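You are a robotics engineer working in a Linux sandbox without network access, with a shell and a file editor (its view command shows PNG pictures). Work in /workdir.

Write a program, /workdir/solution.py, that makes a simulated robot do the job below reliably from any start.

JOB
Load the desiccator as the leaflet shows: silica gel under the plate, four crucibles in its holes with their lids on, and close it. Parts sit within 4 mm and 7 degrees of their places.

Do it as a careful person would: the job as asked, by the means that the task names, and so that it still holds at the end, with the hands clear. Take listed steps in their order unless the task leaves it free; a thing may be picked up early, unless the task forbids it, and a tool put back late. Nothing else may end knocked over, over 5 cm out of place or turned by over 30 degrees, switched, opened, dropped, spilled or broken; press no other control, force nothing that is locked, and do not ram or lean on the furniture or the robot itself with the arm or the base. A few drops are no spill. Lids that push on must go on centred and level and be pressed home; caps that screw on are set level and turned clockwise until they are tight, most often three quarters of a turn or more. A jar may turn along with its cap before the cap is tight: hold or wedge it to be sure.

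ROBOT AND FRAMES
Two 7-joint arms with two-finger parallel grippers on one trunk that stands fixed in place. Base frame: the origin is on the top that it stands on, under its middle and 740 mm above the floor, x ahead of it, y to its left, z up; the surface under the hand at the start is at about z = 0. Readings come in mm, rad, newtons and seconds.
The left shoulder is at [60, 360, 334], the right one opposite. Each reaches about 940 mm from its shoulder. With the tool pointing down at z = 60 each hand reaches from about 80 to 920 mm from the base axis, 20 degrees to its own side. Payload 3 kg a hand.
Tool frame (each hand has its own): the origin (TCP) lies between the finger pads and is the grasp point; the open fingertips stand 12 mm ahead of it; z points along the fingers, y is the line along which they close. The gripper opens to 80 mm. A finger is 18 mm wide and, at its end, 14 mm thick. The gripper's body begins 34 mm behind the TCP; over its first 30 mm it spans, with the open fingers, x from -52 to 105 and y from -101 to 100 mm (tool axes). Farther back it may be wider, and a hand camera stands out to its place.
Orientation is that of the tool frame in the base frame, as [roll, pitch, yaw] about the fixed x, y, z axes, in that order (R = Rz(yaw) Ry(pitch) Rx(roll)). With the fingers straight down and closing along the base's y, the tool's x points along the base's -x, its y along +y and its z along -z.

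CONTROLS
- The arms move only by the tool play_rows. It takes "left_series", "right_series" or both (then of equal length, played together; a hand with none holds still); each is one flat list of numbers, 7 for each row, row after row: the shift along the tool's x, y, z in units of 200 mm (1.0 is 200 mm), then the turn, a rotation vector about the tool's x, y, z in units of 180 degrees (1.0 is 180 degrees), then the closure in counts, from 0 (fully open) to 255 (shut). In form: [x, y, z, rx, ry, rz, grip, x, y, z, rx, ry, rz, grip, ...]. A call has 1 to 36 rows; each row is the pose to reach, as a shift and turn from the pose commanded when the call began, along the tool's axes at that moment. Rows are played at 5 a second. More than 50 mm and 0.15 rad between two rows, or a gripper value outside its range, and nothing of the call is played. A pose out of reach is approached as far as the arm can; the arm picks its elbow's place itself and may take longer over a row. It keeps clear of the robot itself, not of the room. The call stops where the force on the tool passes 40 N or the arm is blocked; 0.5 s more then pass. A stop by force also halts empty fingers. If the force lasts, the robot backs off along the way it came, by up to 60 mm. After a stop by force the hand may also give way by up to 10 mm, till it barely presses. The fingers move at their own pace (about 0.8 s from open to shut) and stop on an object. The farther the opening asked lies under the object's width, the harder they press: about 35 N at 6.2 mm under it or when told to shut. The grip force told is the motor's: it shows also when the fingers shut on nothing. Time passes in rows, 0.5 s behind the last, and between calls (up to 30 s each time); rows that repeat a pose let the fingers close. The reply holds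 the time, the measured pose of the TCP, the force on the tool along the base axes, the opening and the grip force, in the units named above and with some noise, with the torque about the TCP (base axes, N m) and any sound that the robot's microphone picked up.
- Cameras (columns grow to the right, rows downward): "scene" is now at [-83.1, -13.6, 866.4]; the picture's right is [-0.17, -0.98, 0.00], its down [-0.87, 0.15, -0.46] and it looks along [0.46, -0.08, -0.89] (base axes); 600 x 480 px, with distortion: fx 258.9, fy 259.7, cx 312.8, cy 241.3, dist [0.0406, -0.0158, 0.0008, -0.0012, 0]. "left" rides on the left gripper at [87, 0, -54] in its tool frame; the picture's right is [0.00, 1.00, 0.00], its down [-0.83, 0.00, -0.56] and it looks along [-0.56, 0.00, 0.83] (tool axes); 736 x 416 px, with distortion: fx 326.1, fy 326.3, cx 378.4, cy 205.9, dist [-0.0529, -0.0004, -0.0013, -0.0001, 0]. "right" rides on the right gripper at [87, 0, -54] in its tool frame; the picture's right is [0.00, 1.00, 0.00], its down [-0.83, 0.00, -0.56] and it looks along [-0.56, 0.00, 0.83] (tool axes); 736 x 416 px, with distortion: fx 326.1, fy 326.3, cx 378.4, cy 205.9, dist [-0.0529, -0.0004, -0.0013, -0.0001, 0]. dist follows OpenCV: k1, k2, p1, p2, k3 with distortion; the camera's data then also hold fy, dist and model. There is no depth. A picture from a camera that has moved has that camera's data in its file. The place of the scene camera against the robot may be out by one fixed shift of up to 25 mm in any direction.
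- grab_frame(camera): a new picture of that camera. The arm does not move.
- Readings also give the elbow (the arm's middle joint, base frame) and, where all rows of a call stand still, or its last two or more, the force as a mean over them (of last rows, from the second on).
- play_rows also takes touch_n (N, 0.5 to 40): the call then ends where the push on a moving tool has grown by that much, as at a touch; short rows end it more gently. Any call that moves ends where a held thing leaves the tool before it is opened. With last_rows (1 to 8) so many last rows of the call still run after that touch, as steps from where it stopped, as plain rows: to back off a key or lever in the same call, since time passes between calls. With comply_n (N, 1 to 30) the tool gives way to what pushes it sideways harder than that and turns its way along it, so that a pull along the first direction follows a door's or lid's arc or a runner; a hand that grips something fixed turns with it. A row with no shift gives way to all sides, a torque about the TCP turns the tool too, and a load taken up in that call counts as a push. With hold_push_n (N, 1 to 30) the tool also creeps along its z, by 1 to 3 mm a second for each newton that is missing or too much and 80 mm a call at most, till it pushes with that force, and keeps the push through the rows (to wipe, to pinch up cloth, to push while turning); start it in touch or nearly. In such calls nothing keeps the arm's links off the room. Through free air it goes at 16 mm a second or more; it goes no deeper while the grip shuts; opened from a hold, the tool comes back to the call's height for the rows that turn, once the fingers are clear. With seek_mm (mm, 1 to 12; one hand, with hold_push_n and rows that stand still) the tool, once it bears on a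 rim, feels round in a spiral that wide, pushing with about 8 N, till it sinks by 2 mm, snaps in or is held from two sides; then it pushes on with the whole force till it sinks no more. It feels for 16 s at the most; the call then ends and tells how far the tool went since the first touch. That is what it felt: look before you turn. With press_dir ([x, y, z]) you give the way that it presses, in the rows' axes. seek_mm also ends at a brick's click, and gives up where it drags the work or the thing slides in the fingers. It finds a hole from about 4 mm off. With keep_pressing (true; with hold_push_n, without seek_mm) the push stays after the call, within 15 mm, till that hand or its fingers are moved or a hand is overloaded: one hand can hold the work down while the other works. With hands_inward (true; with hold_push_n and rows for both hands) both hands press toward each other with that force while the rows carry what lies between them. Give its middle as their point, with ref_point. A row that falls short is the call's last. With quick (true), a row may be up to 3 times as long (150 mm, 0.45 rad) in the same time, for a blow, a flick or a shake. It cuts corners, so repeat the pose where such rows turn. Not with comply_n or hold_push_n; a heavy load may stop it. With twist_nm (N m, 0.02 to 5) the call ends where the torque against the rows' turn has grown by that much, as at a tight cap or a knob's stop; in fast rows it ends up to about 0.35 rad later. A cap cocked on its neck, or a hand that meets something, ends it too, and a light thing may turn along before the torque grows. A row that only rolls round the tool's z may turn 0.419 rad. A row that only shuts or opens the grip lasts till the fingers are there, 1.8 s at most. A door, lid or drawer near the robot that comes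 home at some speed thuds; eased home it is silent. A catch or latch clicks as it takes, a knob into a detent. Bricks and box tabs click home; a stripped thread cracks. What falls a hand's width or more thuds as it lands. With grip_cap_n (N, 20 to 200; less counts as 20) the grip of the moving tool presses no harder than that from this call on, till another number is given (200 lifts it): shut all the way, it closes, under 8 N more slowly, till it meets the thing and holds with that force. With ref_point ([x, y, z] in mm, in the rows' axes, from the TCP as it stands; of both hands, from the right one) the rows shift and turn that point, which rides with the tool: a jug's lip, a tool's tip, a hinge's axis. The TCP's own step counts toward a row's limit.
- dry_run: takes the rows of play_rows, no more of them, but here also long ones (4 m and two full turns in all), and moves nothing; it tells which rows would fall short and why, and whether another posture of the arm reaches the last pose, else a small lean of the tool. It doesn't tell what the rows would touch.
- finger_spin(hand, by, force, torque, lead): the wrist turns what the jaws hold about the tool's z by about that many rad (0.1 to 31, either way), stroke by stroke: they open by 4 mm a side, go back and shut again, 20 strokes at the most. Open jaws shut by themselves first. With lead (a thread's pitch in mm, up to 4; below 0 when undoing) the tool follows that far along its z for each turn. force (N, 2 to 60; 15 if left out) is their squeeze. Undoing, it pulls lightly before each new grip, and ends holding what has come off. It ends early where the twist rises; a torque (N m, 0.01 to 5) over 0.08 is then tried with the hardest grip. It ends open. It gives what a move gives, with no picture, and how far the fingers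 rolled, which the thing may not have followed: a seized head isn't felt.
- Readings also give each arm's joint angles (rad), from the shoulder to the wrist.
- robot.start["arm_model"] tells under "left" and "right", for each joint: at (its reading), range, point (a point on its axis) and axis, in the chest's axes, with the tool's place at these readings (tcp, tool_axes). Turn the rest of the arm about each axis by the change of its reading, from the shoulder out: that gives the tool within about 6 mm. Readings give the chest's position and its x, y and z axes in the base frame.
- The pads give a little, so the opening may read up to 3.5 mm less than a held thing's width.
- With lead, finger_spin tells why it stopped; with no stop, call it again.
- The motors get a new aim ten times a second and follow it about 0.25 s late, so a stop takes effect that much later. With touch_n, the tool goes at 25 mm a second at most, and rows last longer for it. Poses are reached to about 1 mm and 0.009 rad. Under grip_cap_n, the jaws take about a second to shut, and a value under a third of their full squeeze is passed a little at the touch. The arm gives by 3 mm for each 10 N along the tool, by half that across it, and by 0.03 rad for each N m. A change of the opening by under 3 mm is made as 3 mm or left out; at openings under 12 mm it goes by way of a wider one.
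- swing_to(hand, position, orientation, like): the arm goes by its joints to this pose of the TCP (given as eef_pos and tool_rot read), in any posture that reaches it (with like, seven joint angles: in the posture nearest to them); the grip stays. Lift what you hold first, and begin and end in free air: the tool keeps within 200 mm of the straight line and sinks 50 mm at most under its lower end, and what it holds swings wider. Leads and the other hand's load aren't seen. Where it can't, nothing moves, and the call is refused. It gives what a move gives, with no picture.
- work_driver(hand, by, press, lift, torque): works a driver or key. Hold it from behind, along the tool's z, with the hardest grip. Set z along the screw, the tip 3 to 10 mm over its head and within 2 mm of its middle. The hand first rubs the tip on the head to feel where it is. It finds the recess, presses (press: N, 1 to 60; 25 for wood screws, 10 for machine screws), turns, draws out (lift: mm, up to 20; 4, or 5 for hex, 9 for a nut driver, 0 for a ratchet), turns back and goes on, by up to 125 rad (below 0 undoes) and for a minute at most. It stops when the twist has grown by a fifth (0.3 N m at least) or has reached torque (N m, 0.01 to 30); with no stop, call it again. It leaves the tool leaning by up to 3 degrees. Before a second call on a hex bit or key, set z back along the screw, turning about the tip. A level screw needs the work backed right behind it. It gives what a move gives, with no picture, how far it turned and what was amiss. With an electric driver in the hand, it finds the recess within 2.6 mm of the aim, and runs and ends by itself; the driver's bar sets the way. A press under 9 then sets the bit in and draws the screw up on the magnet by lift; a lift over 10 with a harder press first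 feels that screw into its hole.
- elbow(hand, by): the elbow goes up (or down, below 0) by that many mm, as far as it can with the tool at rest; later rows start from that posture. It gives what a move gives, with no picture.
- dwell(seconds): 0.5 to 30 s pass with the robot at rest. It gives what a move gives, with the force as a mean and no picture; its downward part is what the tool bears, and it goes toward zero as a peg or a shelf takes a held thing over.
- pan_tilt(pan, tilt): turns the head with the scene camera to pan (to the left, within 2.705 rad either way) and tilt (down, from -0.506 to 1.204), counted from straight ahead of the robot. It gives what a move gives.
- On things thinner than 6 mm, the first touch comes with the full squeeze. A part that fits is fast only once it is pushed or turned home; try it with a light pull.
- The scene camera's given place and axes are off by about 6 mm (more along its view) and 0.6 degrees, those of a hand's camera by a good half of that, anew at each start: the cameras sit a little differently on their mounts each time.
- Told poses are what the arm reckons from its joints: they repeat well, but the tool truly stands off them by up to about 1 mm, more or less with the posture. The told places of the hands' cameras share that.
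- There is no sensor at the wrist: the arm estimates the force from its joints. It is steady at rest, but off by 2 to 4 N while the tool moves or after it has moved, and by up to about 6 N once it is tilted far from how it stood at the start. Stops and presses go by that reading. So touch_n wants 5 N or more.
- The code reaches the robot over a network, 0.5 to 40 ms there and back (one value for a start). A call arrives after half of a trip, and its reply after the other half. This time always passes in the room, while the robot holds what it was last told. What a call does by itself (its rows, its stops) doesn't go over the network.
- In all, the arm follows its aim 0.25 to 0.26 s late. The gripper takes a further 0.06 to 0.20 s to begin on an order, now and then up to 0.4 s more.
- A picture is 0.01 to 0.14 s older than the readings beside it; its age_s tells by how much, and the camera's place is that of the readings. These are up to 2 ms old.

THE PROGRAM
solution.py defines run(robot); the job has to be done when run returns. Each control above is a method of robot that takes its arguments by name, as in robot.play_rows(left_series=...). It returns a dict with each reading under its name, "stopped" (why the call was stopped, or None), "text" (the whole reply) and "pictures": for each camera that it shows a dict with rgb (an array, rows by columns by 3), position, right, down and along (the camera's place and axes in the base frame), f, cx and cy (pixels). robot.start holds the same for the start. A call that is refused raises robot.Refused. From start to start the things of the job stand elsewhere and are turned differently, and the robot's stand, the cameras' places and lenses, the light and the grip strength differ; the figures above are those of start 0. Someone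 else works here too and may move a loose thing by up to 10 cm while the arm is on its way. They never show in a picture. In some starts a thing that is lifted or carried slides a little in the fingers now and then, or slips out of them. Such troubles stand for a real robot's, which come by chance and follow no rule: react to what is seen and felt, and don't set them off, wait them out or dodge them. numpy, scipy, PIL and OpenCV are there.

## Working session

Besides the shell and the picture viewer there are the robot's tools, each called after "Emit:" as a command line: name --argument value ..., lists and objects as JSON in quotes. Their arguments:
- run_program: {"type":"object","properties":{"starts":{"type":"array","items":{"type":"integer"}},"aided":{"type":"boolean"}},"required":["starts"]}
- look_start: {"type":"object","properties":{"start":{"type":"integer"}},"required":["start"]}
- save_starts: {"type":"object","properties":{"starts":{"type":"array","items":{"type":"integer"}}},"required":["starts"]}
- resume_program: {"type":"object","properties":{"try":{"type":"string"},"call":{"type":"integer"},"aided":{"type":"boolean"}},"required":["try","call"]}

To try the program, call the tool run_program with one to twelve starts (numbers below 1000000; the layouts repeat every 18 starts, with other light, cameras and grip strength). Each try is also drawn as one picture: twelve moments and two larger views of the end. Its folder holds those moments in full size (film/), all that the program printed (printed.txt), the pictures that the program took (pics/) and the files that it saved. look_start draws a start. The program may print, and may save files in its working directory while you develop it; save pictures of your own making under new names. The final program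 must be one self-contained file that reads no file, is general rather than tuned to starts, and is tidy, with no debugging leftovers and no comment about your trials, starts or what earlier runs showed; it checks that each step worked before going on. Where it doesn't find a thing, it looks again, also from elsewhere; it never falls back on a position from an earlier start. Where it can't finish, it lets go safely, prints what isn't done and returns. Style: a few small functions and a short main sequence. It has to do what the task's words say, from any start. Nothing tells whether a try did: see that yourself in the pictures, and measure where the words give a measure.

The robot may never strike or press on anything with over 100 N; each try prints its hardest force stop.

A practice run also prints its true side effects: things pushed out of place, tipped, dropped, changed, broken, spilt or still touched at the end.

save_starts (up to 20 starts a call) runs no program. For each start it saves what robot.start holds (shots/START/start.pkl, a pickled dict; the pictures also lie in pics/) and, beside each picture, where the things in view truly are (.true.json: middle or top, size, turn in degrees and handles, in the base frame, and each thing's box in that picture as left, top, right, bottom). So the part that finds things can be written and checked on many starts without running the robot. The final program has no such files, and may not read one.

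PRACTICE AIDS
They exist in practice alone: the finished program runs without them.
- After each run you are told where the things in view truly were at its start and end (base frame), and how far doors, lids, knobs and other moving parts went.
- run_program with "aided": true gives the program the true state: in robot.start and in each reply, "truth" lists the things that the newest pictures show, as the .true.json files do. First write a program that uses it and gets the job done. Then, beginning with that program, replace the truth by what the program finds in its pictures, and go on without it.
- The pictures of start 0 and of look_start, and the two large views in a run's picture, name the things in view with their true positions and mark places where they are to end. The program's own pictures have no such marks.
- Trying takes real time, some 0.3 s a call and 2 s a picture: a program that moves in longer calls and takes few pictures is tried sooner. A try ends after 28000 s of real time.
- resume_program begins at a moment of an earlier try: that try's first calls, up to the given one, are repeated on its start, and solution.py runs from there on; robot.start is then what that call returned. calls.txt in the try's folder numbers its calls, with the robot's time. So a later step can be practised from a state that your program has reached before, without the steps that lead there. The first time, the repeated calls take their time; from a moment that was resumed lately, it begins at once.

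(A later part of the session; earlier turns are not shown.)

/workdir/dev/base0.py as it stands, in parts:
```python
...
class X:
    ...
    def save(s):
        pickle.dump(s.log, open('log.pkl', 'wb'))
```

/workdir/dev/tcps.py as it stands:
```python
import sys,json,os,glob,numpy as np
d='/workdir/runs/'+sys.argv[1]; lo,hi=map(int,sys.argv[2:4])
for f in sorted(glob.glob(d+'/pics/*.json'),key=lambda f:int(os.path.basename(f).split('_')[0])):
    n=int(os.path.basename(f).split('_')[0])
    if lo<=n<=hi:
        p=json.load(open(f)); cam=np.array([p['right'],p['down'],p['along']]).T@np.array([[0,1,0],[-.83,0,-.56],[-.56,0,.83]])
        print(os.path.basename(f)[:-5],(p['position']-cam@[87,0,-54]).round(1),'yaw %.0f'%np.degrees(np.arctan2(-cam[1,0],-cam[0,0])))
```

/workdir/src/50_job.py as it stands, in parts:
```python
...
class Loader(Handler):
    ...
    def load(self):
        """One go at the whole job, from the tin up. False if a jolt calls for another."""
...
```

View /tmp/a.png

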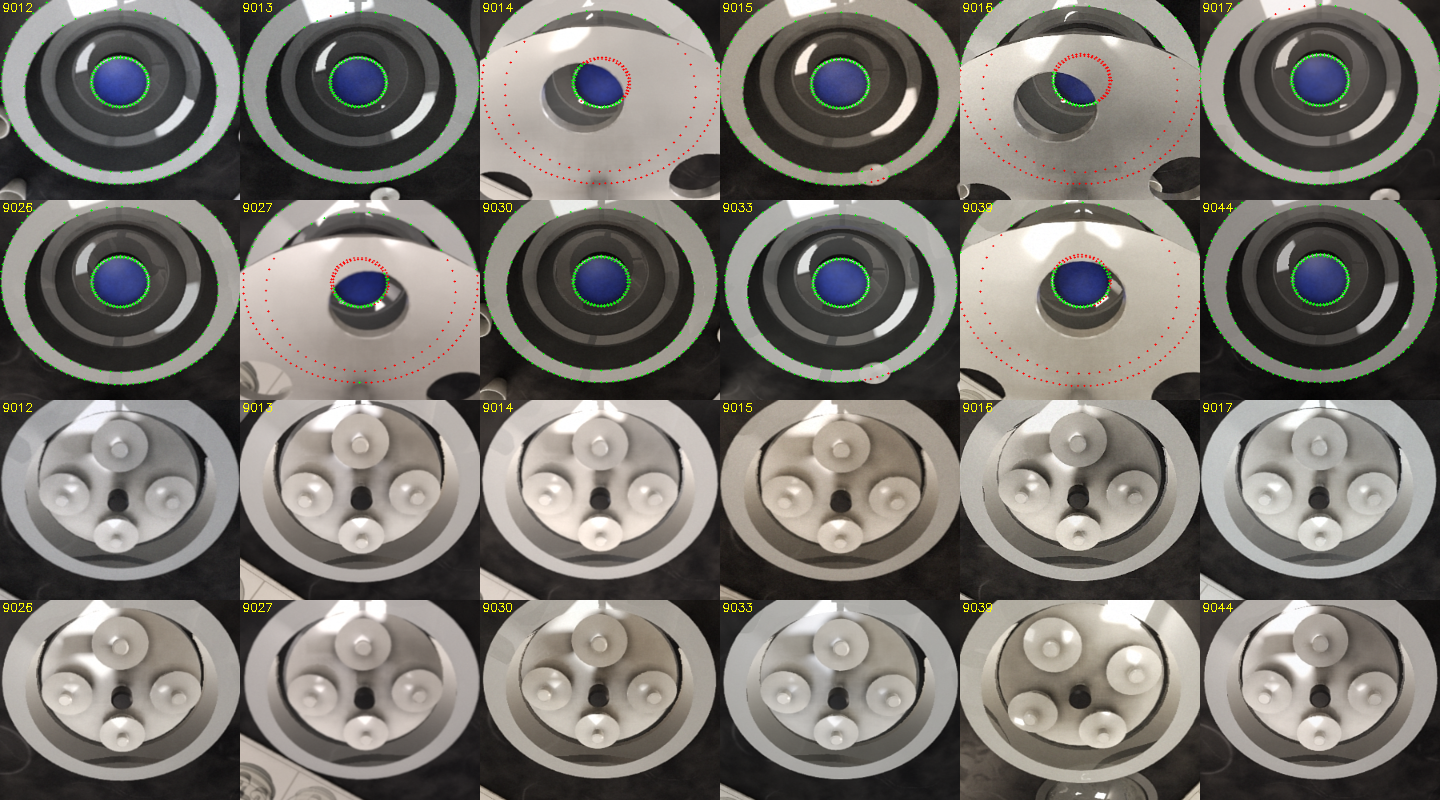

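View /workdir/runs/068_start9033/film.png

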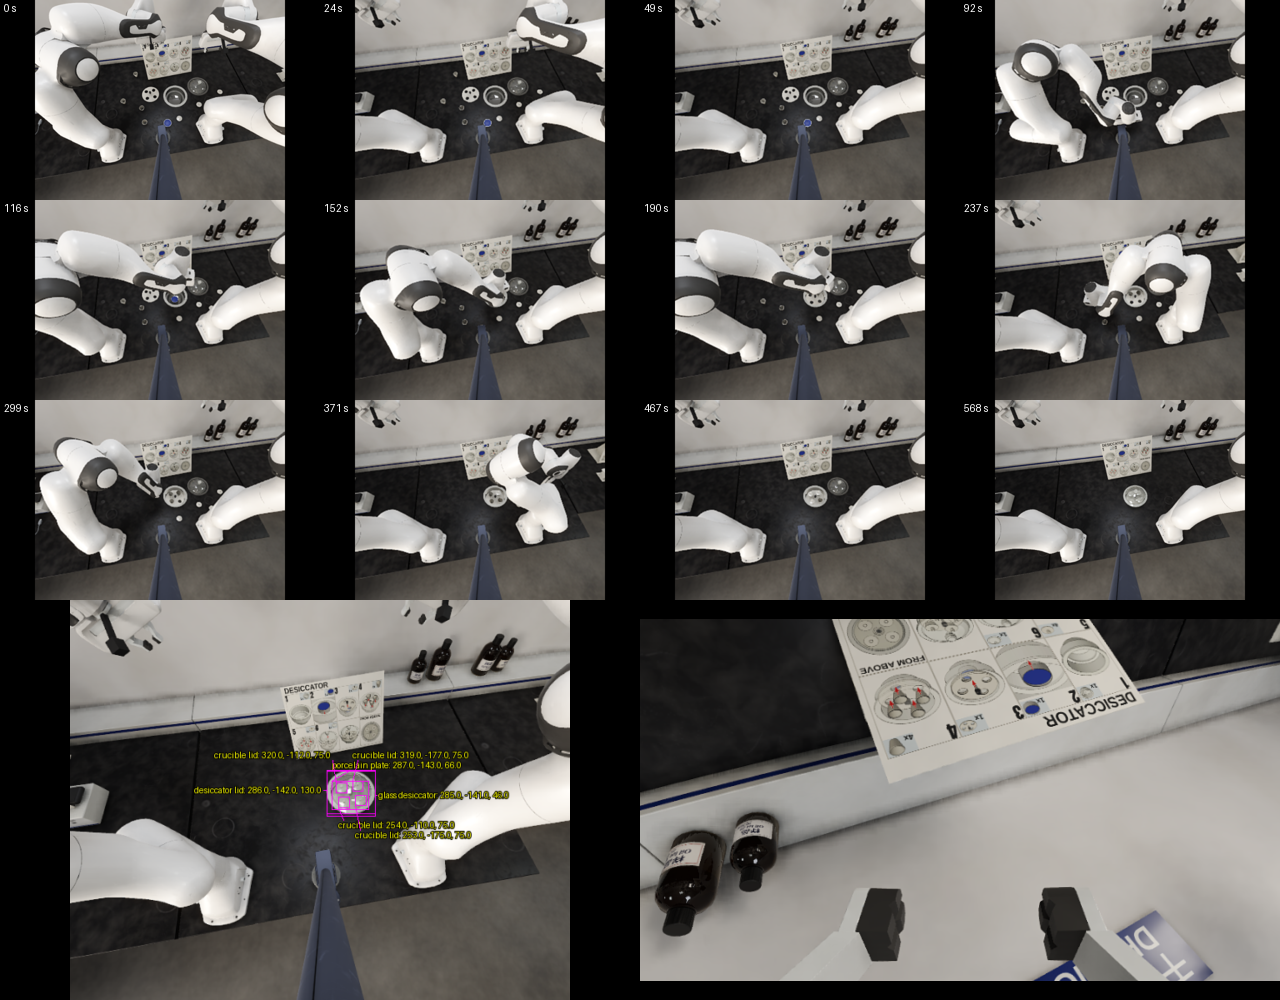

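```bash
cd /workdir && cat dev/events.py; echo ------; python dev/tcps.py 067_start9001 335 375; echo ------; sed -n 820,1234p solution.py
```

```text
import sys,json,os,glob,numpy as np
for d in sorted(sum((glob.glob('/workdir/runs/%s_start*'%p) for p in sys.argv[1:]),[])):
    P=[]
    for f in sorted(glob.glob(d+'/pics/*.json'),key=lambda f:int(os.path.basename(f).split('_')[0])):
        if os.path.basename(f).startswith('000'): continue
        p=json.load(open(f)); cam=np.array([p['right'],p['down'],p['along']]).T@np.array([[0,1,0],[-.83,0,-.56],[-.56,0,.83]])
        P.append((os.path.basename(f)[:-5],p['position']-cam@[87,0,-54]))
    again=[n for n,t in P[12:] if t[2]>380]
    if again: print(d[14:],'surveyed again',again[0],len(again),'before:',[(n,t.round()) for n,t in P if int(n.split('_')[0])<int(again[0].split('_')[0])][-1])
------
341_right [369.9 -38.5 234.8] yaw 44
342_right [370.1 -38.2 235.2] yaw 44
343_right [369.9 -38.2 235.2] yaw 44
344_right [369.9 -38.2 235.2] yaw 44
350_right [ 455.6 -264.2  190. ] yaw 165
352_right [ 456.2 -264.2  103.8] yaw 165
361_right [ 401.6 -300.4  399.7] yaw -0
365_right [ 420.7 -419.3  400.2] yaw 90
369_right [ 520.4 -300.1  400.1] yaw -180
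------
def grasp_point(thing, axes):
    """Where the TCP goes so that the pads lie on the thing's axis. Leaning flat into a tight spot, it stays short."""
    part, along = thing.part, axes[:, 2]
    height = max(part.hold_z, part.floor_z + 9 * (abs(axes[2, 0]) + abs(along[2])))
    short = np.array([9, 9, 3]) if along[2] > -.6 and not part.fallen else 3
    return thing.foot + height * thing.axes[:, 2] - short * along


def grasp_ways(thing, yaws=None):
    """Ways along the tool's axis to a grasp, from well above or, at a cost, from close by."""
    if thing.part is WHEEL:
        choices = [(thing.pose[5] + side * np.pi / 2, lean, cost) for lean, cost in LEANS.items() for side in (1, -1)]
    elif yaws is not None:
        choices = [(yaw, 0, 0) for yaw in yaws]
    elif thing.part.fallen:  # the fingers close about across it, and the hand leans so that it has far to turn
        skews = abs(np.sin(YAWS) * np.sin(thing.part.fallen))
        leans = np.where(np.cos(YAWS) > 0, min(LEANS), max(LEANS))
        choices = [(thing.pose[5] + yaw, lean, 25 * skew + abs(lean - best) / 5) for lean in LEANS
                   for yaw, skew, best in zip(YAWS, skews, leans) if skew < .5 and abs(np.cos(yaw)) > .1]
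    else:
        choices = [(yaw, lean, cost) for lean, cost in LEANS.items() for yaw in YAWS]
    choices = [(pointing(yaw, np.radians(lean)), cost) for yaw, lean, cost in choices]
    return [Way(axes, grasp_point(thing, axes) - np.outer([back, back / 2, 0], axes[:, 2]), cost + extra)
            for axes, cost in choices for back, extra in ((CRUISE, 0), (60, 2))]


class Handler(Bench):
    """Takes things up and sets them down."""

    def grasp_cost(self, thing, hands, skip=()):
        return self.cost(hands, grasp_ways(thing), thing.part.width + 22, [thing, *skip])

    def stays(self, thing):
        """Looks at a thing once more. False if it is no longer where the map had it."""
        view, mapped = self.view(), thing.pose.copy()
        if match([view], thing, self.scene())[1] < .25:  # too little of it could show from here
            return True
        if not self.locate(view, thing, LOOSE if self.within(thing) else LEVEL):
            return bool(thing.part.fallen)  # a fallen part shows poorly from close by, so the fingers have to tell
        turned = thing.part.fallen % np.pi and abs(thing.pose[5] - mapped[5]) > .2
        return not turned and apart(thing.foot, mapped) < 8

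    def close_in(self, thing, way):
        """Goes down a way to a grasp, looking again from afar and from close by. False if the thing has moved."""
        if not self.stays(thing):
            return False
        short = thing.part.height - thing.part.hold_z + 26
        if not self.move(grasp_point(thing, way.axes) - short * way.axes[:, 2], way.axes, step=5, touch_n=8):
            raise Setback(f"something has come to stand in the way to the {thing.kind}")
        if not self.within(thing) and not self.stays(thing):
            return False
        return self.move(grasp_point(thing, way.axes), way.axes, step=5, touch_n=8)

    def yaws_at(self, foot):
        """How a hand may be turned in the desiccator. Near the wall, the fingers have to close along it."""
        x, y, _ = foot - self.bowl.foot
        return np.arctan2(y, x) + np.array([0, np.pi]) if np.hypot(x, y) > 20 else YAWS

    def pick(self, thing, hands):
        inside = self.within(thing)
        opening = thing.part.width + (thing.part.play if inside else 22)
        tried = []
        while len(tried) < 5:
            ways = grasp_ways(thing, self.yaws_at(thing.foot) if inside else None)
            for way, other in product(ways, tried):  # after a miss it is better to come from another side
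                way.cost += 3 * max(way.axes[:, 0] @ other.axes[:, 0], 0)
            way = self.reach(hands, ways, opening, self.desiccator() if inside else [thing])
            tried.append(way)
            self.set_grip(opening)
            if self.close_in(thing, way):
                self.set_grip(0, grip_cap_n=GRIP_N)
                if abs(self.opening - thing.part.width) < 4:
                    position, axes = self.pose()
                    self.things.remove(thing)
                    self.held = thing.moved(-position @ axes, axes.T)
                    self.move([position + 15 * UP, way.points[0]], way.axes)
                    return
                self.set_grip(opening)
            self.move([self.pose()[0] - 20 * way.axes[:, 2], way.points[0]], way.axes)
        raise Setback(f"the {thing.kind} could not be grasped")

    def hang(self, axes):
        """From the TCP to the point under the held thing's middle, as low as the thing reaches."""
        thing, part = self.held.moved(0, axes), self.held.part
        depth = (part.hull @ thing.axes[2]).min() if part.fallen else 0
        return thing.foot + np.r_[thing.axes[:2, 2] * part.height / 2, depth]

    def lower(self, spot, axes):
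        """Takes the held thing straight down to a spot, feeling its way. Gives how far short of there it stopped."""
        end, inside = spot - self.hang(axes), apart(spot, self.bowl.foot) < 80
        self.move([[*end[:2], self.pose()[0][2] - 10], end + (115 - spot[2]) * UP], axes)
        end[2] = max(end[2], LOWEST * inside)
        if self.move(end + 4 * UP, axes, step=4, touch_n=TOUCH_N):
            self.move(end, axes, step=1, touch_n=TOUCH_N)
        return self.pose()[0][2] - end[2]

    def release(self, z):
        """Lets go of the held thing, which is to come to rest at that height."""
        thing, self.held = self.held.moved(*self.pose()), None
        self.set_grip(thing.part.width + thing.part.play)
        thing.pose[2:5] = z, 0, 0
        self.things.append(thing)

    def withdraw(self):
        """Backs the hand up and out of the things."""
        position, axes = self.pose()
        if position[2] < 170:
            self.move([position - 25 * axes[:, 2], position - 25 * axes[:, 2] + (170 - position[2]) * UP], axes)

    def set_aside(self):
        """Sets the held thing down on a free patch of the bench, as nearly upright as the hand can turn it."""
        held, spots = self.held, np.array([(x, y, 0.) for x in range(200, 640, 40) for y in range(-400, 401, 40)])
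        room = np.minimum(self.room_gaps(spots + 20 * UP), post_gaps(spots, KEEP_OUT) - 40) - held.part.radius
        costs = np.maximum(70 - room, 0) / 10 + np.linalg.norm(spots - [400, 0, 0], axis=1) / 70
        lean = -np.arcsin(held.axes[0, 2]) - np.sign(held.axes[0, 0]) * held.part.fallen
        turns = [pointing(yaw, lean.clip(*np.radians([min(LEANS), max(LEANS)]))) for yaw in YAWS[::2]]
        ways = [Way(axes, spots[i] - self.hang(axes) + np.outer([125, 60, 0], UP), costs[i], spots[i])
                for i in np.flatnonzero(room > 20) for axes in turns]
        while True:
            way = self.reach({self.active: 0}, ways, held.part.width + held.part.play)
            self.feel_held(self.view())
            if self.lower(way.note, way.axes) < 20:
                break
            self.move(way.points[0], way.axes)
            ways = [other for other in ways if apart(other.note, way.note) > 200]  # that patch is no longer free
        self.release(0)
        self.withdraw()
        if held.part.fallen:
            self.survey()

    def slide_bowl(self, thing):
        """Takes the desiccator by its flange and slides it a little away from a thing that it bars the way to."""
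        spots = self.home + ring(44, 0, count=16)[:, :3]
        spots = spots[self.room_gaps(spots + 10 * UP, self.desiccator()) > BOWL.radius]
        shift = max(spots, key=lambda spot: apart(spot, thing.foot), default=self.bowl.foot) - self.bowl.foot
        if np.linalg.norm(shift) < 5 or self.grasp_cost(thing, BOTH, self.things) == np.inf:
            raise Setback(f"no arm gets at the {thing.kind}")
        ways, opening = [], BOWL.width + 8
        for side, yaw in product((1, -1), (1, -1)):
            flange = side * 85 * shift / np.linalg.norm(shift) + 91 * UP
            points = self.bowl.foot + flange + [CRUISE * UP, 0 * UP, shift]
            ways.append(Way(pointing(np.arctan2(shift[1], shift[0]) + yaw * np.pi / 2), points, 1 - side, flange))
        way = self.reach(BOTH, ways, opening, self.desiccator())
        self.set_grip(opening)
        if not self.locate(self.view(), self.bowl):
            raise Setback("the desiccator is gone")
        point = self.bowl.foot + way.note
        self.move(point + 30 * UP, way.axes)
        if self.move(point, way.axes, step=5, touch_n=8):
            self.set_grip(0, grip_cap_n=GRIP_N)
            self.move(point + shift, way.axes, step=2, touch_n=25)
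            self.set_grip(opening)
        self.move(self.pose()[0] + CRUISE * UP, way.axes)
        self.locate(self.view(), self.bowl)

    def make_room(self, thing):
        """If a closer look bears out that a thing is barred, sets a neighbour aside or else slides the desiccator."""
        if thing.part is FALLEN[0][0]:  # a tin that has rolled up to something still has its faces free
            thing.part = WHEEL
            return
        self.reach(BOTH, [replace(way, points=way.points[:1]) for way in grasp_ways(thing)], 80)
        if not self.stays(thing) or self.grasp_cost(thing, BOTH) < np.inf:
            return
        others = [other for other in self.things if other is not thing and other not in self.desiccator()]
        for other in sorted(others, key=lambda other: apart(other.foot, thing.foot) - other.part.radius)[:3]:
            if max(self.grasp_cost(thing, BOTH, [other]), self.grasp_cost(other, BOTH)) < np.inf:
                self.pick(other, BOTH)
                return self.set_aside()
        self.slide_bowl(thing)

    def clear_ways(self):
        """If the desiccator is going to be in the way, it is slid now, while the tin can still be put right."""
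        parts = [thing for thing in self.things if thing not in self.desiccator()]
        for thing in parts:
            if self.grasp_cost(thing, BOTH, parts) > CRAMPED:
                with suppress(Setback):
                    self.slide_bowl(thing)


# ---------------------------------------------------------------- the job

# The tin is looked at again before the plate goes in, each crucible before the lids, and each lid before the cover.
ORDER = [0, 0, 1, 2, 3, 4, 5, 2, 3, 4, 6, 7, 8, 9, 6, 7, 8, 10]


class Loader(Handler):
    """Puts the parts in their seats and checks them there."""

    def seat(self, step):
        """Where the foot of a step's part belongs, and the thing that it sits on."""
        part = STEPS[step]
        host = self.placed[1] if part is CRUCIBLE else self.placed[step - 4] if part is LID else self.bowl
        foot = host.foot + (host.axes @ HOLES[step - 2] if part is CRUCIBLE else 0)
        return np.r_[foot[:2], part.seat_z], host

    def inside(self, step):
        """The part in the desiccator that is meant for a step's seat, if there is one."""
        return next(filter(self.within, self.loose(STEPS[step].kind)), None)

    def closed(self):
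        return any(thing.part is COVER for thing in self.desiccator())

    def seat_ways(self, step, hang):
        """Ways from above the desiccator down to a seat, for a part whose foot lies at hang in the tool's frame."""
        ways, yaws = [], self.yaws_at(self.seat(step)[0])
        if self.held and self.held.part is PLATE:  # it goes in square, as the leaflet shows it
            yaws = np.radians([45, 135, 225, 315]) - self.held.moved(0, pointing(0)).pose[5]
        for axes in map(pointing, yaws):
            end = self.seat(step)[0] - axes @ hang
            heights = [ABOVE - 40, 140, max(end[2], LOWEST)]
            ways.append(Way(axes, np.array([self.bowl.foot + ABOVE * UP] + [[*end[:2], z] for z in heights])))
        return ways

    def fetch(self, part, step):
        """Takes up such a part with the fingers straight down, in a hand that can take it to the step's seat."""
        ways = self.seat_ways(step, (part.hold_z + 3) * UP)
        costs = {hand: self.cost({hand: 0}, ways, part.width + part.play, self.desiccator()) for hand in HANDS}
        hands = {hand: min(cost - min(costs.values()), 8) for hand, cost in costs.items()}
        for _ in range(8):
            costs = {thing: self.grasp_cost(thing, hands) for thing in self.loose(part.kind)}
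            if not costs:
                raise Setback(f"no {part.kind} is to be seen")
            thing = min(costs, key=costs.get)
            if costs[thing] == np.inf:
                self.make_room(thing)
                continue
            self.pick(thing, hands)
            if hands[self.active] < 8 and thing.part is part and self.held.axes[2, 2] < -.99:
                return
            self.set_aside()
        raise Setback(f"no hand can take a {part.kind} to its place")

    def rack(self):
        """The plate with the rims of the crucibles in it, which show how it is turned once they hide its holes."""
        rims = [CRUCIBLE.edges[0] + [*hole[:2], CRUCIBLE.seat_z - PLATE.seat_z, 0, 0, 0]
                for step, hole in enumerate(HOLES, 2) if step in self.placed]
        return Thing(replace(PLATE, edges=PLATE.edges + rims), self.placed[1].pose)

    def look_in(self, step):
        """A picture from above the desiccator, with the desiccator and the host of a step's part measured in it."""
        if not self.held and np.linalg.norm(self.pose()[0] - self.bowl.foot - ABOVE * UP) > 20:
            self.hover(BOTH)
        view = self.view()
        if not self.closed() and not self.locate(view, self.bowl):
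            raise Setback("the desiccator is gone")
        host = self.seat(step)[1]
        if host is not self.bowl:
            self.locate(view, self.rack() if host.part is PLATE else host, SHIFTED)
        return view

    def jolted(self, view):
        """Whether the desiccator has moved. Its flange cannot be told from the cover's, so then the lids show it."""
        if self.closed():
            lids = [thing for thing in self.things if thing.part is LID]
            return np.mean([match([view], lid, self.scene(), 2)[0] for lid in lids]) < .4
        return apart(self.bowl.foot, self.stand) > 5

    def levelled(self, axes):
        """These tool axes, leaned a little if the held part would otherwise come down askew."""
        thing = self.held.moved(0, axes)
        lean = min(thing.tilt - .7 / thing.part.radius, .085)
        return cv2.Rodrigues(thing.pose[3:] * [-1, -1, 0] * lean / thing.tilt)[0] @ axes if lean > 0 else axes

    def put_in(self, step):
        """Seats the held part and lets go of it. If it does not go in, it is set aside for a fresh grasp."""
        part = self.held.part
        for _ in range(3):
            ways = self.seat_ways(step, self.held.foot)
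            way = self.reach({self.active: 0}, ways, part.width + part.play, self.desiccator())
            self.feel_held(self.look_in(step))
            if apart(self.bowl.foot, way.points[0]) > 8:
                continue
            seated = self.lower(self.seat(step)[0] + part.spare * UP, self.levelled(way.axes)) < 2.3
            if seated:
                self.release(part.seat_z)
            self.withdraw()
            self.move(way.points[0], way.axes)
            if seated:
                return
        self.set_aside()

    def sits(self, thing, step):
        """Whether a part in the desiccator is well within 4 mm and 7 degrees of its seat."""
        part = thing.part
        for _ in range(2):
            view = self.look_in(step)
            if part is TIN:
                self.stand = self.bowl.foot.copy()
            elif self.jolted(view):
                raise Jolt
            thing.pose[2:5] = part.seat_z, 0, 0
            seen = self.locate(view, thing, LOOSE)
            if seen and thing.tilt < np.radians(5) and abs(thing.foot[2] - part.seat_z) < 3:
                thing.pose[2:5] = part.seat_z, 0, 0
                fit([view], thing, LEVEL, self.scene(), (3, 1))
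                if apart(thing.foot, self.seat(step)[0]) < part.slack:
                    return True
            posture = self.joints(self.active)
            self.swing(np.r_[posture[:6], posture[6] + (2 if posture[6] < -.8 else -2)])
        if not seen:
            self.things.remove(thing)
            raise Setback(f"the {thing.kind} does not show in the desiccator")
        return False

    def centre(self, tin):
        """The fingers cannot reach the tin on the desiccator's floor, so it is drawn along with a crucible's foot."""
        self.fetch(CRUCIBLE, 0)
        lag, heading = .5, 0 * UP  # by how much the tin stays behind the hand, and which way it was drawn last
        for _ in range(5):
            way = self.reach({self.active: 0}, self.seat_ways(0, self.held.foot), 45, self.desiccator())
            view = self.look_in(0)
            self.feel_held(view)
            miss = (self.bowl.foot - tin.foot) * [1, 1, 0] if self.locate(view, tin) else 0 * UP
            if np.linalg.norm(miss) < 1.5:
                break
            lag, heading = np.clip(lag + miss @ heading, 0, 5), miss / np.linalg.norm(miss)
            self.lower(tin.foot + (TIN.height - 2.5) * UP, way.axes)
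            position, axes = self.pose()
            self.move(position + miss + lag * heading - .7 * UP, axes, step=2)
            self.move([self.pose()[0] + 30 * UP, way.points[0]], axes)
        self.set_aside()

    def search(self, step):
        """Frees the hand and maps the bench afresh. A part that stays missing may have fallen into its seat."""
        self.withdraw()
        if self.held:
            self.set_aside()
        self.set_grip(30)
        self.survey()
        if self.missing(STEPS[step].kind) and not self.inside(step):
            self.things.append(standing(STEPS[step], self.seat(step)[0]))
        self.look_in(0)  # the lookouts place the desiccator only roughly

    def take_out(self, step):
        """Moves a step's part from the desiccator to the bench. True once it is out."""
        if thing := self.inside(step):
            self.look_in(step)
            self.pick(thing, BOTH)
            self.set_aside()
        return not self.inside(step)

    def advance(self, step):
        """Does what a step needs next. True once its part is seen to sit in its seat."""
        part, thing = STEPS[step], self.inside(step)
        if not thing:
            self.fetch(part, step)
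            self.put_in(step)
        elif self.sits(thing, step):
            self.placed[step] = thing
        elif part is TIN:
            self.centre(thing)
        else:  # on the bench it stands straight again for a fresh grasp
            self.take_out(step)
        return step in self.placed

    def persist(self, action, step):
        """Repeats an action on a step's part until it is done. After a setback, the bench is searched first."""
        self.placed.pop(step, None)
        trouble = None
        for _ in range(12):
            try:
                if trouble:
                    self.search(step)
                trouble = None
                if action(step):
                    return
            except Setback as why:
                trouble = why
        raise Setback(trouble or f"the {STEPS[step].kind} would not go into its place")

    def load(self):
        """One go at the whole job, from the tin up. False if a jolt calls for another."""
        for step in range(len(STEPS) - 1, 0, -1):
            self.persist(self.take_out, step)
        self.survey()
        with suppress(Jolt):
            for step in ORDER:
                if STEPS[step] is TIN:
                    self.clear_ways()
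                self.persist(self.advance, step)
        return len(self.placed) == len(STEPS)

    def get_ready(self):
        """Lifts both hands above everything before the arms swing to their rests."""
        for hand in HANDS:
            self.active, self.grip[hand] = hand, 160
            position, axes = self.pose()
            self.move([*position[:2], 450], axes, step=40)
        for hand in HANDS:
            self.active = hand
            self.park()

    def stand_down(self):
        """Sets down whatever is still held and takes the hands away."""
        with suppress(Setback):
            if self.held:
                self.withdraw()
                self.set_aside()
        with suppress(Setback):
            if self.active:
                self.withdraw()
                self.park()


def run(robot):
    loader = Loader(robot)
    try:
        loader.get_ready()
        if not any(loader.load() for _ in range(3)):
            raise Setback("the desiccator does not stay put")
        print("The desiccator is loaded and closed.")
    except (Setback, robot.Refused) as why:
        left = [part.kind for step, part in enumerate(STEPS) if step not in loader.placed]
        print(f"Stopped: {why}. Not in place: {', '.join(left)}.")
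    loader.stand_down()
```

```bash
cd /workdir && ls runs/067_start9001 && awk 'NR>=348 && NR<=366' runs/067_start9001/calls.txt | cut -c1-220; echo ----; cat runs/067_start9001/printed.txt | cut -c1-400; echo ----; grep -il -E 'thud|left the tool|leaves the tool|slip' runs/06[78]_start*/calls.txt runs/06[78]_start*/printed.txt; ls runs/067_start9001/pics | grep png | tail -14; python - <<'E'
from PIL import Image
import glob,os
fs=sorted(glob.glob('/workdir/runs/067_start9001/pics/*.png'),key=lambda f:int(os.path.basename(f).split('_')[0]))
fs=[f for f in fs if int(os.path.basename(f).split('_')[0])>=350][:9]
from PIL import ImageDraw
W=Image.new('RGB',(3*552,3*312))
for i,f in enumerate(fs):
    im=Image.open(f).convert('RGB').resize((552,312)); ImageDraw.Draw(im).text((4,4),os.path.basename(f),fill=(255,255,0)); W.paste(im,(i%3*552,i//3*312))
W.save('/tmp/b.png')
E
```

```text
calls.txt
film
film.png
pics
printed.txt
solution.py
348 507.4 s dry_run
349 507.4 s grab_frame
350 510.2 s swing_to
351 510.2 s dry_run
352 511.7 s play_rows
353 511.7 s grab_frame
354 515.9 s play_rows
355 515.9 s grab_frame
356 517.9 s play_rows
357 519.2 s play_rows
358 521.1 s play_rows
359 522.6 s swing_to
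360 522.6 s dry_run
361 522.7 s grab_frame
362 523.9 s play_rows
363 525.4 s play_rows
364 527.0 s play_rows
365 528.1 s play_rows
366 529.0 s play_rows
----
The desiccator is loaded and closed.
----
344_right.png
350_right.png
352_right.png
361_right.png
365_right.png
369_right.png
376_left.png
380_left.png
383_left.png
392_right.png
396_right.png
398_right.png
404_right.png
411_right.png
```

View /tmp/b.png

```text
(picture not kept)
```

```bash
cd /workdir && sed -n 420,819p solution.py
```

```text
            np.arcsinh(2 * ((view.project(thing.foot + local @ axes.T) - found) * across).sum(1))
            * np.tanh(strength / (2 * FAINT)) / 2 for view, local, found, across, strength, _ in marks if len(local)])

    for reach in reaches:
        marks = [(view, *view.snap(thing, reach, scene)) for view in views]
        steps = least_squares(misses, steps, args=(marks,), x_scale="jac", max_nfev=8).x
        misses(steps, [])


def match(views, thing, scene, reach=1.):
    """The share of the thing's visible edges that lie where they should, and how many outlines of it are visible."""
    strength, offset = np.concatenate([view.snap(thing, reach, scene)[3:] for view in views], axis=1)
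    hits = np.tanh(strength / (STRONG if thing.foot[2] < 20 else FAINT)) * np.exp(-(offset / .8) ** 4)
    return hits.sum() / max(len(hits), 12), len(hits) / len(views[0].edges(thing))


def confirm(guess, own_view, views, scene):
    """Fits a guess to the view that it came from, then to all. Gives how well they bear it out, or 0."""
    part = guess.part
    for seen_in, reaches in (([own_view], (9, 5, 2) if part.fallen else (5, 2)), (views, (5, 2))):
        if match(seen_in, guess, scene, reaches[0] + 1)[0] < part.sure - .15:
            return 0
        fit(seen_in, guess, LEVEL, scene, reaches)
    share, outlines = match(views, guess, scene, 1 if len(views) == 1 else 3)
    blue = np.mean([view.shows_gel(guess, scene) for view in views])
    enough = share > part.sure and outlines > (.75 if part.fallen else .4) * min(len(views), 2)
    return share + blue if enough and (part.fallen or (blue > 0) == (part is TIN)) else 0


def find(views, parts, scene, z=0.):
    """All such parts that stand at that height and are not yet in the scene, the surest first."""
    scores, found = {}, []
    for part, view in product(parts, views):
        done = [thing for thing, score in scores.items() if score > .9 and thing.part is part]
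        scores.update({guess: confirm(guess, view, views, scene)
                       for guess in view.guesses(part, scene, z) if is_new(guess, done)})
    for thing in sorted(scores, key=scores.get, reverse=True):
        if scores[thing] and is_new(thing, scene + found):
            found.append(thing)
    return found


def find_large(views, part, scene):
    """The leaflet or the desiccator, or None. These are large enough to be found before the cameras are calibrated."""
    def evidence(views, thing):
        share, outlines = match(views, thing, scene, 12 if len(views) == 1 else 25)
        return (share - .6) * outlines

    fitted = []
    for view in views:
        guesses = view.leaflet_guesses() if part is LEAFLET else view.guesses(part, scene)
        for guess in sorted(guesses, key=lambda guess: -evidence([view], guess))[:8]:
            fit([view], guess, LEVEL, scene, (12, 5, 2))
            fitted.append(guess)
    best = max(fitted, key=lambda guess: evidence(views, guess), default=None)
    return best if best and evidence(views, best) > .17 else None


# ---------------------------------------------------------------- moving among the things

CRUISE = 120.  # height above the bench at which a hand and its load travel
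REST = np.array([.8, -.3, -.8, 1.9, .2, 1.3, 0])
YAWS = np.radians(np.arange(-180, 180, 15))


@dataclass(eq=False)
class Way:
    """Tool axes and the straight run of points that the tool is to follow with them."""
    axes: np.ndarray
    points: np.ndarray
    cost: float = 0.
    note: object = None


class Arms:
    """Both arms, with a map of what they must keep clear of."""

    def __init__(self, robot):
        self.robot, self.read = robot, dict(robot.start)
        self.things, self.leaflet = [], None
        self.grip = dict.fromkeys(HANDS, 0)
        self.active = None  # the hand that is at work; the other one rests
        self.held = None  # what it holds, posed in the tool's frame
        self.random = np.random.default_rng(0)

    def call(self, control, **arguments):
        reply = getattr(self.robot, control)(**arguments)
        self.read.update(reply)
        if self.held and ("left the tool" in str(reply["stopped"]) or self.opening < self.held.part.width - 6):
            self.held = None
            raise Setback("a part slipped out of the fingers")
        return reply

    @property
    def opening(self):
        return self.read[self.active + "_grip_width"]

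    def pose(self):
        axes = Rotation.from_euler("xyz", self.read[self.active + "_tool_rot"]).as_matrix()
        return np.array(self.read[self.active + "_eef_pos"]), axes

    def joints(self, hand):
        return np.array(self.read[hand + "_joint angles"])

    def rows(self, points, axes, step):
        """The rows that lead from the present pose through the points, in steps of about that length."""
        here, now = self.pose()
        swing = Rotation.from_matrix(now.T @ axes).as_rotvec()
        path, points = [here], np.vstack([here, points])
        step = max(step, np.linalg.norm(np.diff(points, axis=0), axis=1).sum() / 30)  # a call takes 36 rows at most
        for point in points[1:]:
            count = int(max(np.linalg.norm(point - path[-1]) / step, np.linalg.norm(swing) / .1)) + 1
            path += list(np.linspace(path[-1], point, count + 1)[1:])
        shares = np.linspace(0, 1, len(path))[1:, None]
        rows = np.c_[(path[1:] - here) @ now / 200, shares * swing / np.pi, 0 * shares + self.grip[self.active]]
        return {self.active + "_series": rows.ravel().tolist()}

    def move(self, points, axes, step=25., **options):
        """A straight move. False if it ended at a touch that it was to feel for."""
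        stopped = self.call("play_rows", **self.rows(points, axes, step), **options)["stopped"]
        if stopped and "touch_n" not in options:
            raise Setback("the hand met something in its way")
        return not stopped

    def set_grip(self, opening, **options):
        self.grip[self.active] = grip = int(round(255 * (1 - np.clip(opening, 0, 80) / 80)))
        self.call("play_rows", **{self.active + "_series": 2 * [0, 0, 0, 0, 0, 0, grip]}, **options)

    def extra_balls(self, hand, opening):
        """Balls that fill the fingers and what they hold, in the tool's frame."""
        if not self.held or hand != self.active:
            return finger_balls(opening)
        rim = ring(max(self.held.part.radius - 22, 0), 10, count=8)[:, :3]
        return np.vstack([finger_balls(opening), np.c_[self.held.foot + rim @ self.held.axes.T, np.full(8, 22)]])

    def room_gaps(self, points, skip=()):
        """Distance of each point from the things on the bench, the leaflet, and the shelf and wall behind it."""
        posts = [(*t.foot[:2], t.part.radius, t.foot[2] + t.part.height) for t in self.things if t not in skip]
        gaps = np.minimum(points[:, 0] + 350, 850 - abs(points[:, 1]))
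        if posts:
            gaps = np.minimum(gaps, post_gaps(points, np.array(posts)))
        return np.minimum(gaps, card_gaps(points, self.leaflet) - 5) if self.leaflet else gaps

    def gaps(self, hand, q, opening, skip=(), floor=None):
        """The clearance of each posture. Without a floor, the fingers and their load may come down to the bench."""
        other = HANDS[hand == "left"]
        other_arm = arm_balls(other, REST if other == self.active else self.joints(other), [finger_balls(80)])
        extra = self.extra_balls(hand, opening)
        centres, radii = arm_balls(hand, q, [extra])
        room = self.room_gaps(centres[:, INNER:].reshape(-1, 3), skip).reshape(len(q), -1) - radii[INNER:]
        low = centres[..., 2] - radii
        low = low[:, :-len(extra)] + 10 if floor is None else low - floor
        return np.minimum.reduce([self_gaps(centres, radii, np.column_stack(other_arm)), room.min(1), low.min(1)])

    def best_posture(self, hand, way, opening, skip):
        """The cost and the first posture of the arm's best run along a way, or None."""
        chain = postures(hand, way.points[0], way.axes)[:, None]
        for point in way.points[1:]:
            q = postures(hand, point, way.axes)
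            if not len(q) or not len(chain):
                return None
            jumps = cdist(chain[:, -1], q)
            chain = np.concatenate([chain, q[jumps.argmin(1), None]], 1)[jumps.min(1) < .55]
        chain = chain[frames(hand, chain)[3][0][..., 2].min(1) > 380]
        if not len(chain):
            return None
        gap = self.gaps(hand, chain.reshape(-1, 7), opening, skip).reshape(len(chain), -1).min(1)
        first = chain[:, 0]
        cost = (np.maximum(35 - gap, 0) ** 2 / 100 + 50 * np.maximum(.35 - joint_room(chain).min(1), 0) ** 2
                + abs(first) @ [0, 0, .3, 0, .4, 0, 0] + .15 * np.linalg.norm(first - self.joints(hand), axis=1))
        cost[gap < 6] = np.inf
        return (cost.min() + .6 * (hand != self.active), first[cost.argmin()]) if cost.min() < np.inf else None

    def ranked(self, hands, ways, opening, skip):
        """Yields cost, hand, way and posture, the cheapest first. hands maps each hand to a cost of using it."""
        waiting = sorted(((way.cost + extra, hand, way) for way in ways for hand, extra in hands.items()),
                         key=lambda entry: -entry[0])
        ready = []
        while waiting or ready:
            if ready and (not waiting or ready[-1][0] <= waiting[-1][0] + 1.5):
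                yield ready.pop()
                continue
            cost, hand, way = waiting.pop()
            best = self.best_posture(hand, way, opening, skip)
            if best:
                ready = sorted(ready + [(cost + best[0], hand, way, best[1])], key=lambda entry: -entry[0])

    def cost(self, hands, ways, opening, skip):
        return next(self.ranked(hands, ways, opening, skip), [np.inf])[0]

    def route(self, goal, tilt):
        """Postures that lead to the goal by straight joint moves, clear of everything and with the load upright."""
        hand, start, opening = self.active, self.joints(self.active), self.opening
        ends = np.array([start, goal])
        centres, radii = arm_balls(hand, ends, [self.extra_balls(hand, opening)])
        margin = min(25., self.gaps(hand, ends, opening, floor=-np.inf).min() - 4)
        floor = min(CRUISE, (centres[..., 2] - radii).min()) - 15 - margin
        ups = frames(hand, ends)[-1][1][:, 2]
        tilt += np.arccos(min(ups[0] @ ups[1], 1))

        def clear(q):
            level = not self.held or frames(hand, q)[-1][1][:, 2] @ ups[0] > np.cos(tilt)
            return level & (self.gaps(hand, q, opening, floor=floor) > margin)

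        def passable(a, b):
            return clear(np.linspace(a, b, int(abs(a - b).max() / .04) + 3)[1:-1]).all()

        if passable(start, goal):
            return [goal]
        nodes = []
        for _ in range(100):
            near, axes = frames(hand, ends[self.random.integers(2)])[-1]
            point = near * [.8, .8, 0] + [80, 0, 0] + self.random.uniform([-150, -150, 150], [150, 150, 420])
            q = postures(hand, point, turn("z", self.random.uniform(-np.pi, np.pi)) @ axes, 40)
            nodes += list(self.random.permutation(q)[:3])
        nodes = np.vstack([ends, np.array(nodes)[clear(np.array(nodes))]])
        lengths, checked = cdist(nodes, nodes) + .4, set()
        for _ in range(250):
            previous = dijkstra(lengths, indices=1, return_predecessors=True)[1]
            if previous[0] < 0:
                break
            path = [0]
            while path[-1] != 1:
                path.append(previous[path[-1]])
            for a, b in zip(path, path[1:]):
                if (a, b) not in checked and not passable(nodes[a], nodes[b]):
                    lengths[a, b] = lengths[b, a] = np.inf
                    break
                checked.add((a, b))
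            else:
                return list(nodes[path[1:]])
        return None

    def hop(self, goal):
        """A straight joint move, made in halves where it is long or the robot refuses it. False if it fails."""
        start, (position, axes) = self.joints(self.active), frames(self.active, goal)[-1]
        length = abs(goal - start).max()
        if length < 1.3:
            with suppress(self.robot.Refused):
                return not self.call("swing_to", hand=self.active, position=position.tolist(), like=goal.tolist(),
                                     orientation=Rotation.from_matrix(axes).as_euler("xyz").tolist())["stopped"]
        return length > .25 and self.hop((start + goal) / 2) and self.hop(goal)

    def swing(self, goal):
        """Takes the arm to a posture. False if there is no way."""
        path = next(filter(None, (self.route(goal, tilt) for tilt in (.2, .6, 1.2))), None)
        return bool(path) and all(map(self.hop, path))

    def park(self):
        if self.active and not self.swing(REST):
            raise Setback(f"the {self.active} arm finds no way to its rest")
        self.active = None

    def reach(self, hands, ways, opening, skip=()):
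        """Brings a hand to the first point of the best way that it can follow. Gives that way."""
        for _, (_, hand, way, q) in zip(range(12), self.ranked(hands, ways, opening, skip)):
            if hand != self.active:
                self.park()
                self.active = hand
            if self.swing(q) and "fall short" not in self.robot.dry_run(**self.rows(way.points, way.axes, 45))["text"]:
                return way
        raise Setback("no arm gets there")


# ---------------------------------------------------------------- knowing where the things are

ABOVE = 235.  # the height from which a hand looks into the desiccator
LOOKOUTS = [[(400, 300, 0), (420, 420, -90), (520, 300, 180)],  # x, y, heading of the left hand; the right mirrors it
            [(380, 150, 90), (350, 400, 135), (380, 60, 180), (560, 150, 0)],
            [(560, 400, 60), (300, 480, 180), (500, 80, -90)]]


class Bench(Arms):
    """Keeps the map up to date from the pictures of the hands' cameras."""

    def __init__(self, robot):
        super().__init__(robot)
        self.mounts = {hand: np.zeros(6) for hand in HANDS}
        self.bowl = None
        self.home = self.stand = None  # where the desiccator stood at first, and when the tin was last checked
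        self.placed = {}  # the thing of each step that is done

    def scene(self, but=None):
        """All that may hide something."""
        things = self.things + [self.leaflet, self.held and self.held.moved(*self.pose())]
        return [thing for thing in things if thing and thing is not but]

    def within(self, thing):
        return thing.foot[2] > 3 and apart(thing.foot, self.bowl.foot) < 80

    def desiccator(self):
        return [self.bowl, *filter(self.within, self.things)]

    def loose(self, kind):
        return [thing for thing in self.things if thing.kind == kind and thing not in self.placed.values()]

    def view(self):
        balls = [MAST, [(x, y, z, r) for x, y, r, top in FEET for z in np.arange(top - r / 2, 0, -50)]]
        for hand in HANDS:
            fingers = finger_balls(self.read[hand + "_grip_width"]) + [0, 0, 0, 2]
            arm = np.column_stack(arm_balls(hand, self.joints(hand), [fingers]))
            balls.append(np.r_[arm[:MIDDLE], arm[-len(fingers):]] if hand == self.active else arm)
        picture = self.robot.grab_frame(camera=self.active)["pictures"][self.active]
        return View(picture, self.mounts[self.active], np.vstack(balls))

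    def look_from(self, lookouts):
        views = []
        for hand in sorted(HANDS, key=lambda hand: hand != self.active):
            side = -MIRROR[hand][1]
            for x, y, heading in lookouts:
                ways = [Way(pointing(np.radians(side * heading + off)), np.array([[x, side * y, 400.]]), abs(off) / 5)
                        for off in (0, 15, -15, 30, -30)]
                with suppress(Setback):
                    self.reach({hand: 0}, ways, self.read[hand + "_grip_width"])
                    views.append(self.view())
        return views

    def hover(self, hands):
        """Brings an empty hand over the middle of the desiccator."""
        self.reach(hands, [Way(pointing(yaw), self.bowl.foot[None] + ABOVE * UP) for yaw in YAWS], 80)

    def calibrate(self, views):
        """Finds how the cameras sit on the hands, from the desiccator's flange as seen while each wrist rolls."""
        views = list(views)
        for hand in sorted(HANDS, key=lambda hand: hand != self.active):
            self.hover({hand: 0})
            posture = self.joints(hand)
            for roll in (-2.8, -.8, 1.2):
                self.swing(np.r_[posture[:6], roll])
                views.append(self.view())
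                self.locate(views[-1], self.bowl)
        views = [view for view in views if match([view], self.bowl, self.scene(), 20)[0] > .5]
        cameras = [(mount, MOUNT) for mount in self.mounts.values()] + [(view.sway, SWAY) for view in views]
        fit(views, self.bowl, LEVEL, self.scene(), (12, 5, 2, 1), cameras)

    def survey(self):
        """Maps the bench afresh, and looks from further places as long as something is missing."""
        views, bowl_seen = [], False
        for lookouts in LOOKOUTS:
            views += self.look_from(lookouts)
            self.leaflet = self.leaflet or find_large(views, LEAFLET, [])
            if self.bowl:
                bowl_seen = bowl_seen or any(self.locate(view, self.bowl) for view in views)
            elif bowl := find_large(views, BOWL, self.scene()):
                self.bowl, self.things, bowl_seen = bowl, [bowl], True
                self.calibrate(views)
                self.home = bowl.foot.copy()
            if bowl_seen and self.leaflet:
                fit(views, self.leaflet, LEVEL, [], (12, 5, 2))
                self.things = self.desiccator()
                for parts in [[COVER], [PLATE], [TIN], [CRUCIBLE], [LID]] + FALLEN:
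                    if (count := self.missing(parts[0].kind)) > 0:
                        self.things += find(views, parts, self.scene())[:count]
                if len(self.things) > len(STEPS):
                    return
        if not (bowl_seen and self.leaflet):
            raise Setback("the desiccator or its leaflet is nowhere to be seen")

    def missing(self, kind):
        return sum(part.kind == kind for part in STEPS) - sum(thing.kind == kind for thing in self.things)

    def locate(self, view, thing, spread=LEVEL):
        """Moves a thing to where the view shows it, at its place on the map or nearby. False if it does not show."""
        scene, guess = self.scene(but=thing), Thing(thing.part, thing.pose.copy())
        fit([view], guess, spread, scene, (9, 4, 1.2) if thing.part is PLATE else (5, 2.5, 1.2))
        share, outlines = match([view], guess, scene)
        if share < .45 or outlines < .08:
            found = find([view], [thing.part], scene, thing.foot[2])
            guess = next((t for t in found if apart(t.foot, thing.foot) < (150 if thing.foot[2] < 3 else 30)), None)
            if not guess:
                return False
            if thing.part is PLATE:  # its holes keep their numbers
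                guess.pose[5] -= np.round((guess.pose[5] - thing.pose[5]) / (np.pi / 2)) * np.pi / 2
            fit([view], guess, spread, scene)
        for content in self.desiccator()[1:] if thing is self.bowl else []:
            content.foot[:] += guess.foot - thing.foot
        thing.pose[:] = guess.pose
        return True

    def feel_held(self, view):
        """Measures how the held thing lies in the fingers. That it has slid down takes clearly better evidence."""
        (position, axes), scores = self.pose(), {}
        for drop, spread in ((0, PINCHED), (0, SLID), (4, SLID), (8, SLID), (12, SLID)):
            thing = self.held.moved(position - drop * UP, axes)
            fit([view], thing, spread, [], heading=np.arctan2(-axes[0, 1], axes[1, 1]))
            scores[thing] = match([view], thing, [])[0] - .2 * (spread is SLID)
        thing = max(scores, key=scores.get)
        if scores[thing] > .4:
            self.held = thing.moved(-position @ axes, axes.T)


# ---------------------------------------------------------------- handling

GRIP_N, TOUCH_N = 30, 6
LEANS = {0: 0, 15: 6, -15: 6, -30: 6, -45: 7, 27: 8, -56: 9}  # degrees, and what each costs: it means a second grasp
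CRAMPED = 18  # the cost of a grasp that leaves the hand hardly any room
LOWEST = 61.  # of the TCP in the desiccator; below that the hand would sit on the flange
BOTH = dict.fromkeys(HANDS, 0)
```

```bash
cd /workdir && python - <<'E'
import json,glob,os
for n in ('344_right','350_right','352_right','361_right','396_right','398_right','404_right'):
    p=json.load(open(f'runs/067_start9001/pics/{n}.json'))
    print(n,{k:v for k,v in p.items() if k not in('right','down','along','dist','f','fy','cx','cy')})
E
python dev/tcps.py 067_start9001 390 430; echo; awk 'NR>=362' runs/067_start9001/calls.txt | tr '\n' ';' | cut -c1-3500; echo; grep -n grab_frame runs/067_start9001/calls.txt | tail -22 | tr '\n' ';'; echo; ls runs/067_start9001/pics | grep png | tail -22 | tr '\n' ' '
```

```text
344_right {'position': [307.4, -99.0, 289.2], 'model': 'radial', 'age_s': 0.027}
350_right {'position': [540.0, -287.0, 243.6], 'model': 'radial', 'age_s': 0.055}
352_right {'position': [540.6, -286.6, 157.5], 'model': 'radial', 'age_s': 0.042}
361_right {'position': [314.4, -300.5, 453.5], 'model': 'radial', 'age_s': 0.042}
396_right {'position': [540.6, -287.1, 243.0], 'model': 'radial', 'age_s': 0.04}
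398_right {'position': [540.5, -287.6, 157.7], 'model': 'radial', 'age_s': 0.026}
404_right {'position': [452.0, -59.6, 288.5], 'model': 'radial', 'age_s': 0.047}
392_right [367.5 -39.4 234.8] yaw 165
396_right [ 456.1 -264.9  189.4] yaw 165
398_right [ 456.2 -264.7  104.1] yaw 165
404_right [367.7 -37.5 234.5] yaw 165
411_right [368.2 -38.3 235.5] yaw 165

362 523.9 s play_rows;363 525.4 s play_rows;364 527.0 s play_rows;365 528.1 s play_rows;366 529.0 s play_rows;367 529.9 s play_rows;368 529.9 s grab_frame;369 531.8 s swing_to;370 533.7 s swing_to;

261:261 387.5 s grab_frame;270:270 400.2 s grab_frame;283:283 423.4 s grab_frame;285:285 427.6 s grab_frame;294:294 440.0 s grab_frame;301:301 450.6 s grab_frame;302:302 450.8 s grab_frame;303:303 451.0 s grab_frame;304:304 451.2 s grab_frame;309:309 457.1 s grab_frame;311:311 461.3 s grab_frame;320:320 472.9 s grab_frame;324:324 476.9 s grab_frame;327:327 479.5 s grab_frame;334:334 488.5 s grab_frame;338:338 492.5 s grab_frame;341:341 495.2 s grab_frame;349:349 507.4 s grab_frame;353:353 511.7 s grab_frame;355:355 515.9 s grab_frame;361:361 522.7 s grab_frame;368:368 529.9 s grab_frame;
299_left.png 308_left.png 322_right.png 324_right.png 334_right.png 341_right.png 342_right.png 343_right.png 344_right.png 350_right.png 352_right.png 361_right.png 365_right.png 369_right.png 376_left.png 380_left.png 383_left.png 392_right.png 396_right.png 398_right.png 404_right.png 411_right.png 
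```

```bash
cd /workdir && awk 'NR>=304 && NR<=321' runs/067_start9001/calls.txt; echo ...; awk 'NR>=349 && NR<=362' runs/067_start9001/calls.txt; echo; python - <<'E'
from PIL import Image, ImageDraw
W=Image.new('RGB',(2*736,2*416))
for i,n in enumerate(('352_right','398_right','404_right','411_right')):
    im=Image.open(f'/workdir/runs/067_start9001/pics/{n}.png').convert('RGB'); ImageDraw.Draw(im).text((4,4),n,fill=(255,255,0)); W.paste(im,(i%2*736,i//2*416))
W.save('/tmp/b.png')
E
```

```text
304 451.2 s grab_frame
305 453.6 s swing_to
306 455.7 s swing_to
307 455.8 s dry_run
308 457.1 s play_rows
309 457.1 s grab_frame
310 461.3 s play_rows
311 461.3 s grab_frame
312 463.2 s play_rows
313 464.6 s play_rows
314 465.9 s play_rows
315 467.0 s play_rows
316 468.3 s play_rows
317 470.6 s swing_to
318 472.9 s swing_to
319 472.9 s dry_run
320 472.9 s grab_frame
321 474.9 s swing_to
...
349 507.4 s grab_frame
350 510.2 s swing_to
351 510.2 s dry_run
352 511.7 s play_rows
353 511.7 s grab_frame
354 515.9 s play_rows
355 515.9 s grab_frame
356 517.9 s play_rows
357 519.2 s play_rows
358 521.1 s play_rows
359 522.6 s swing_to
360 522.6 s dry_run
361 522.7 s grab_frame
362 523.9 s play_rows
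```

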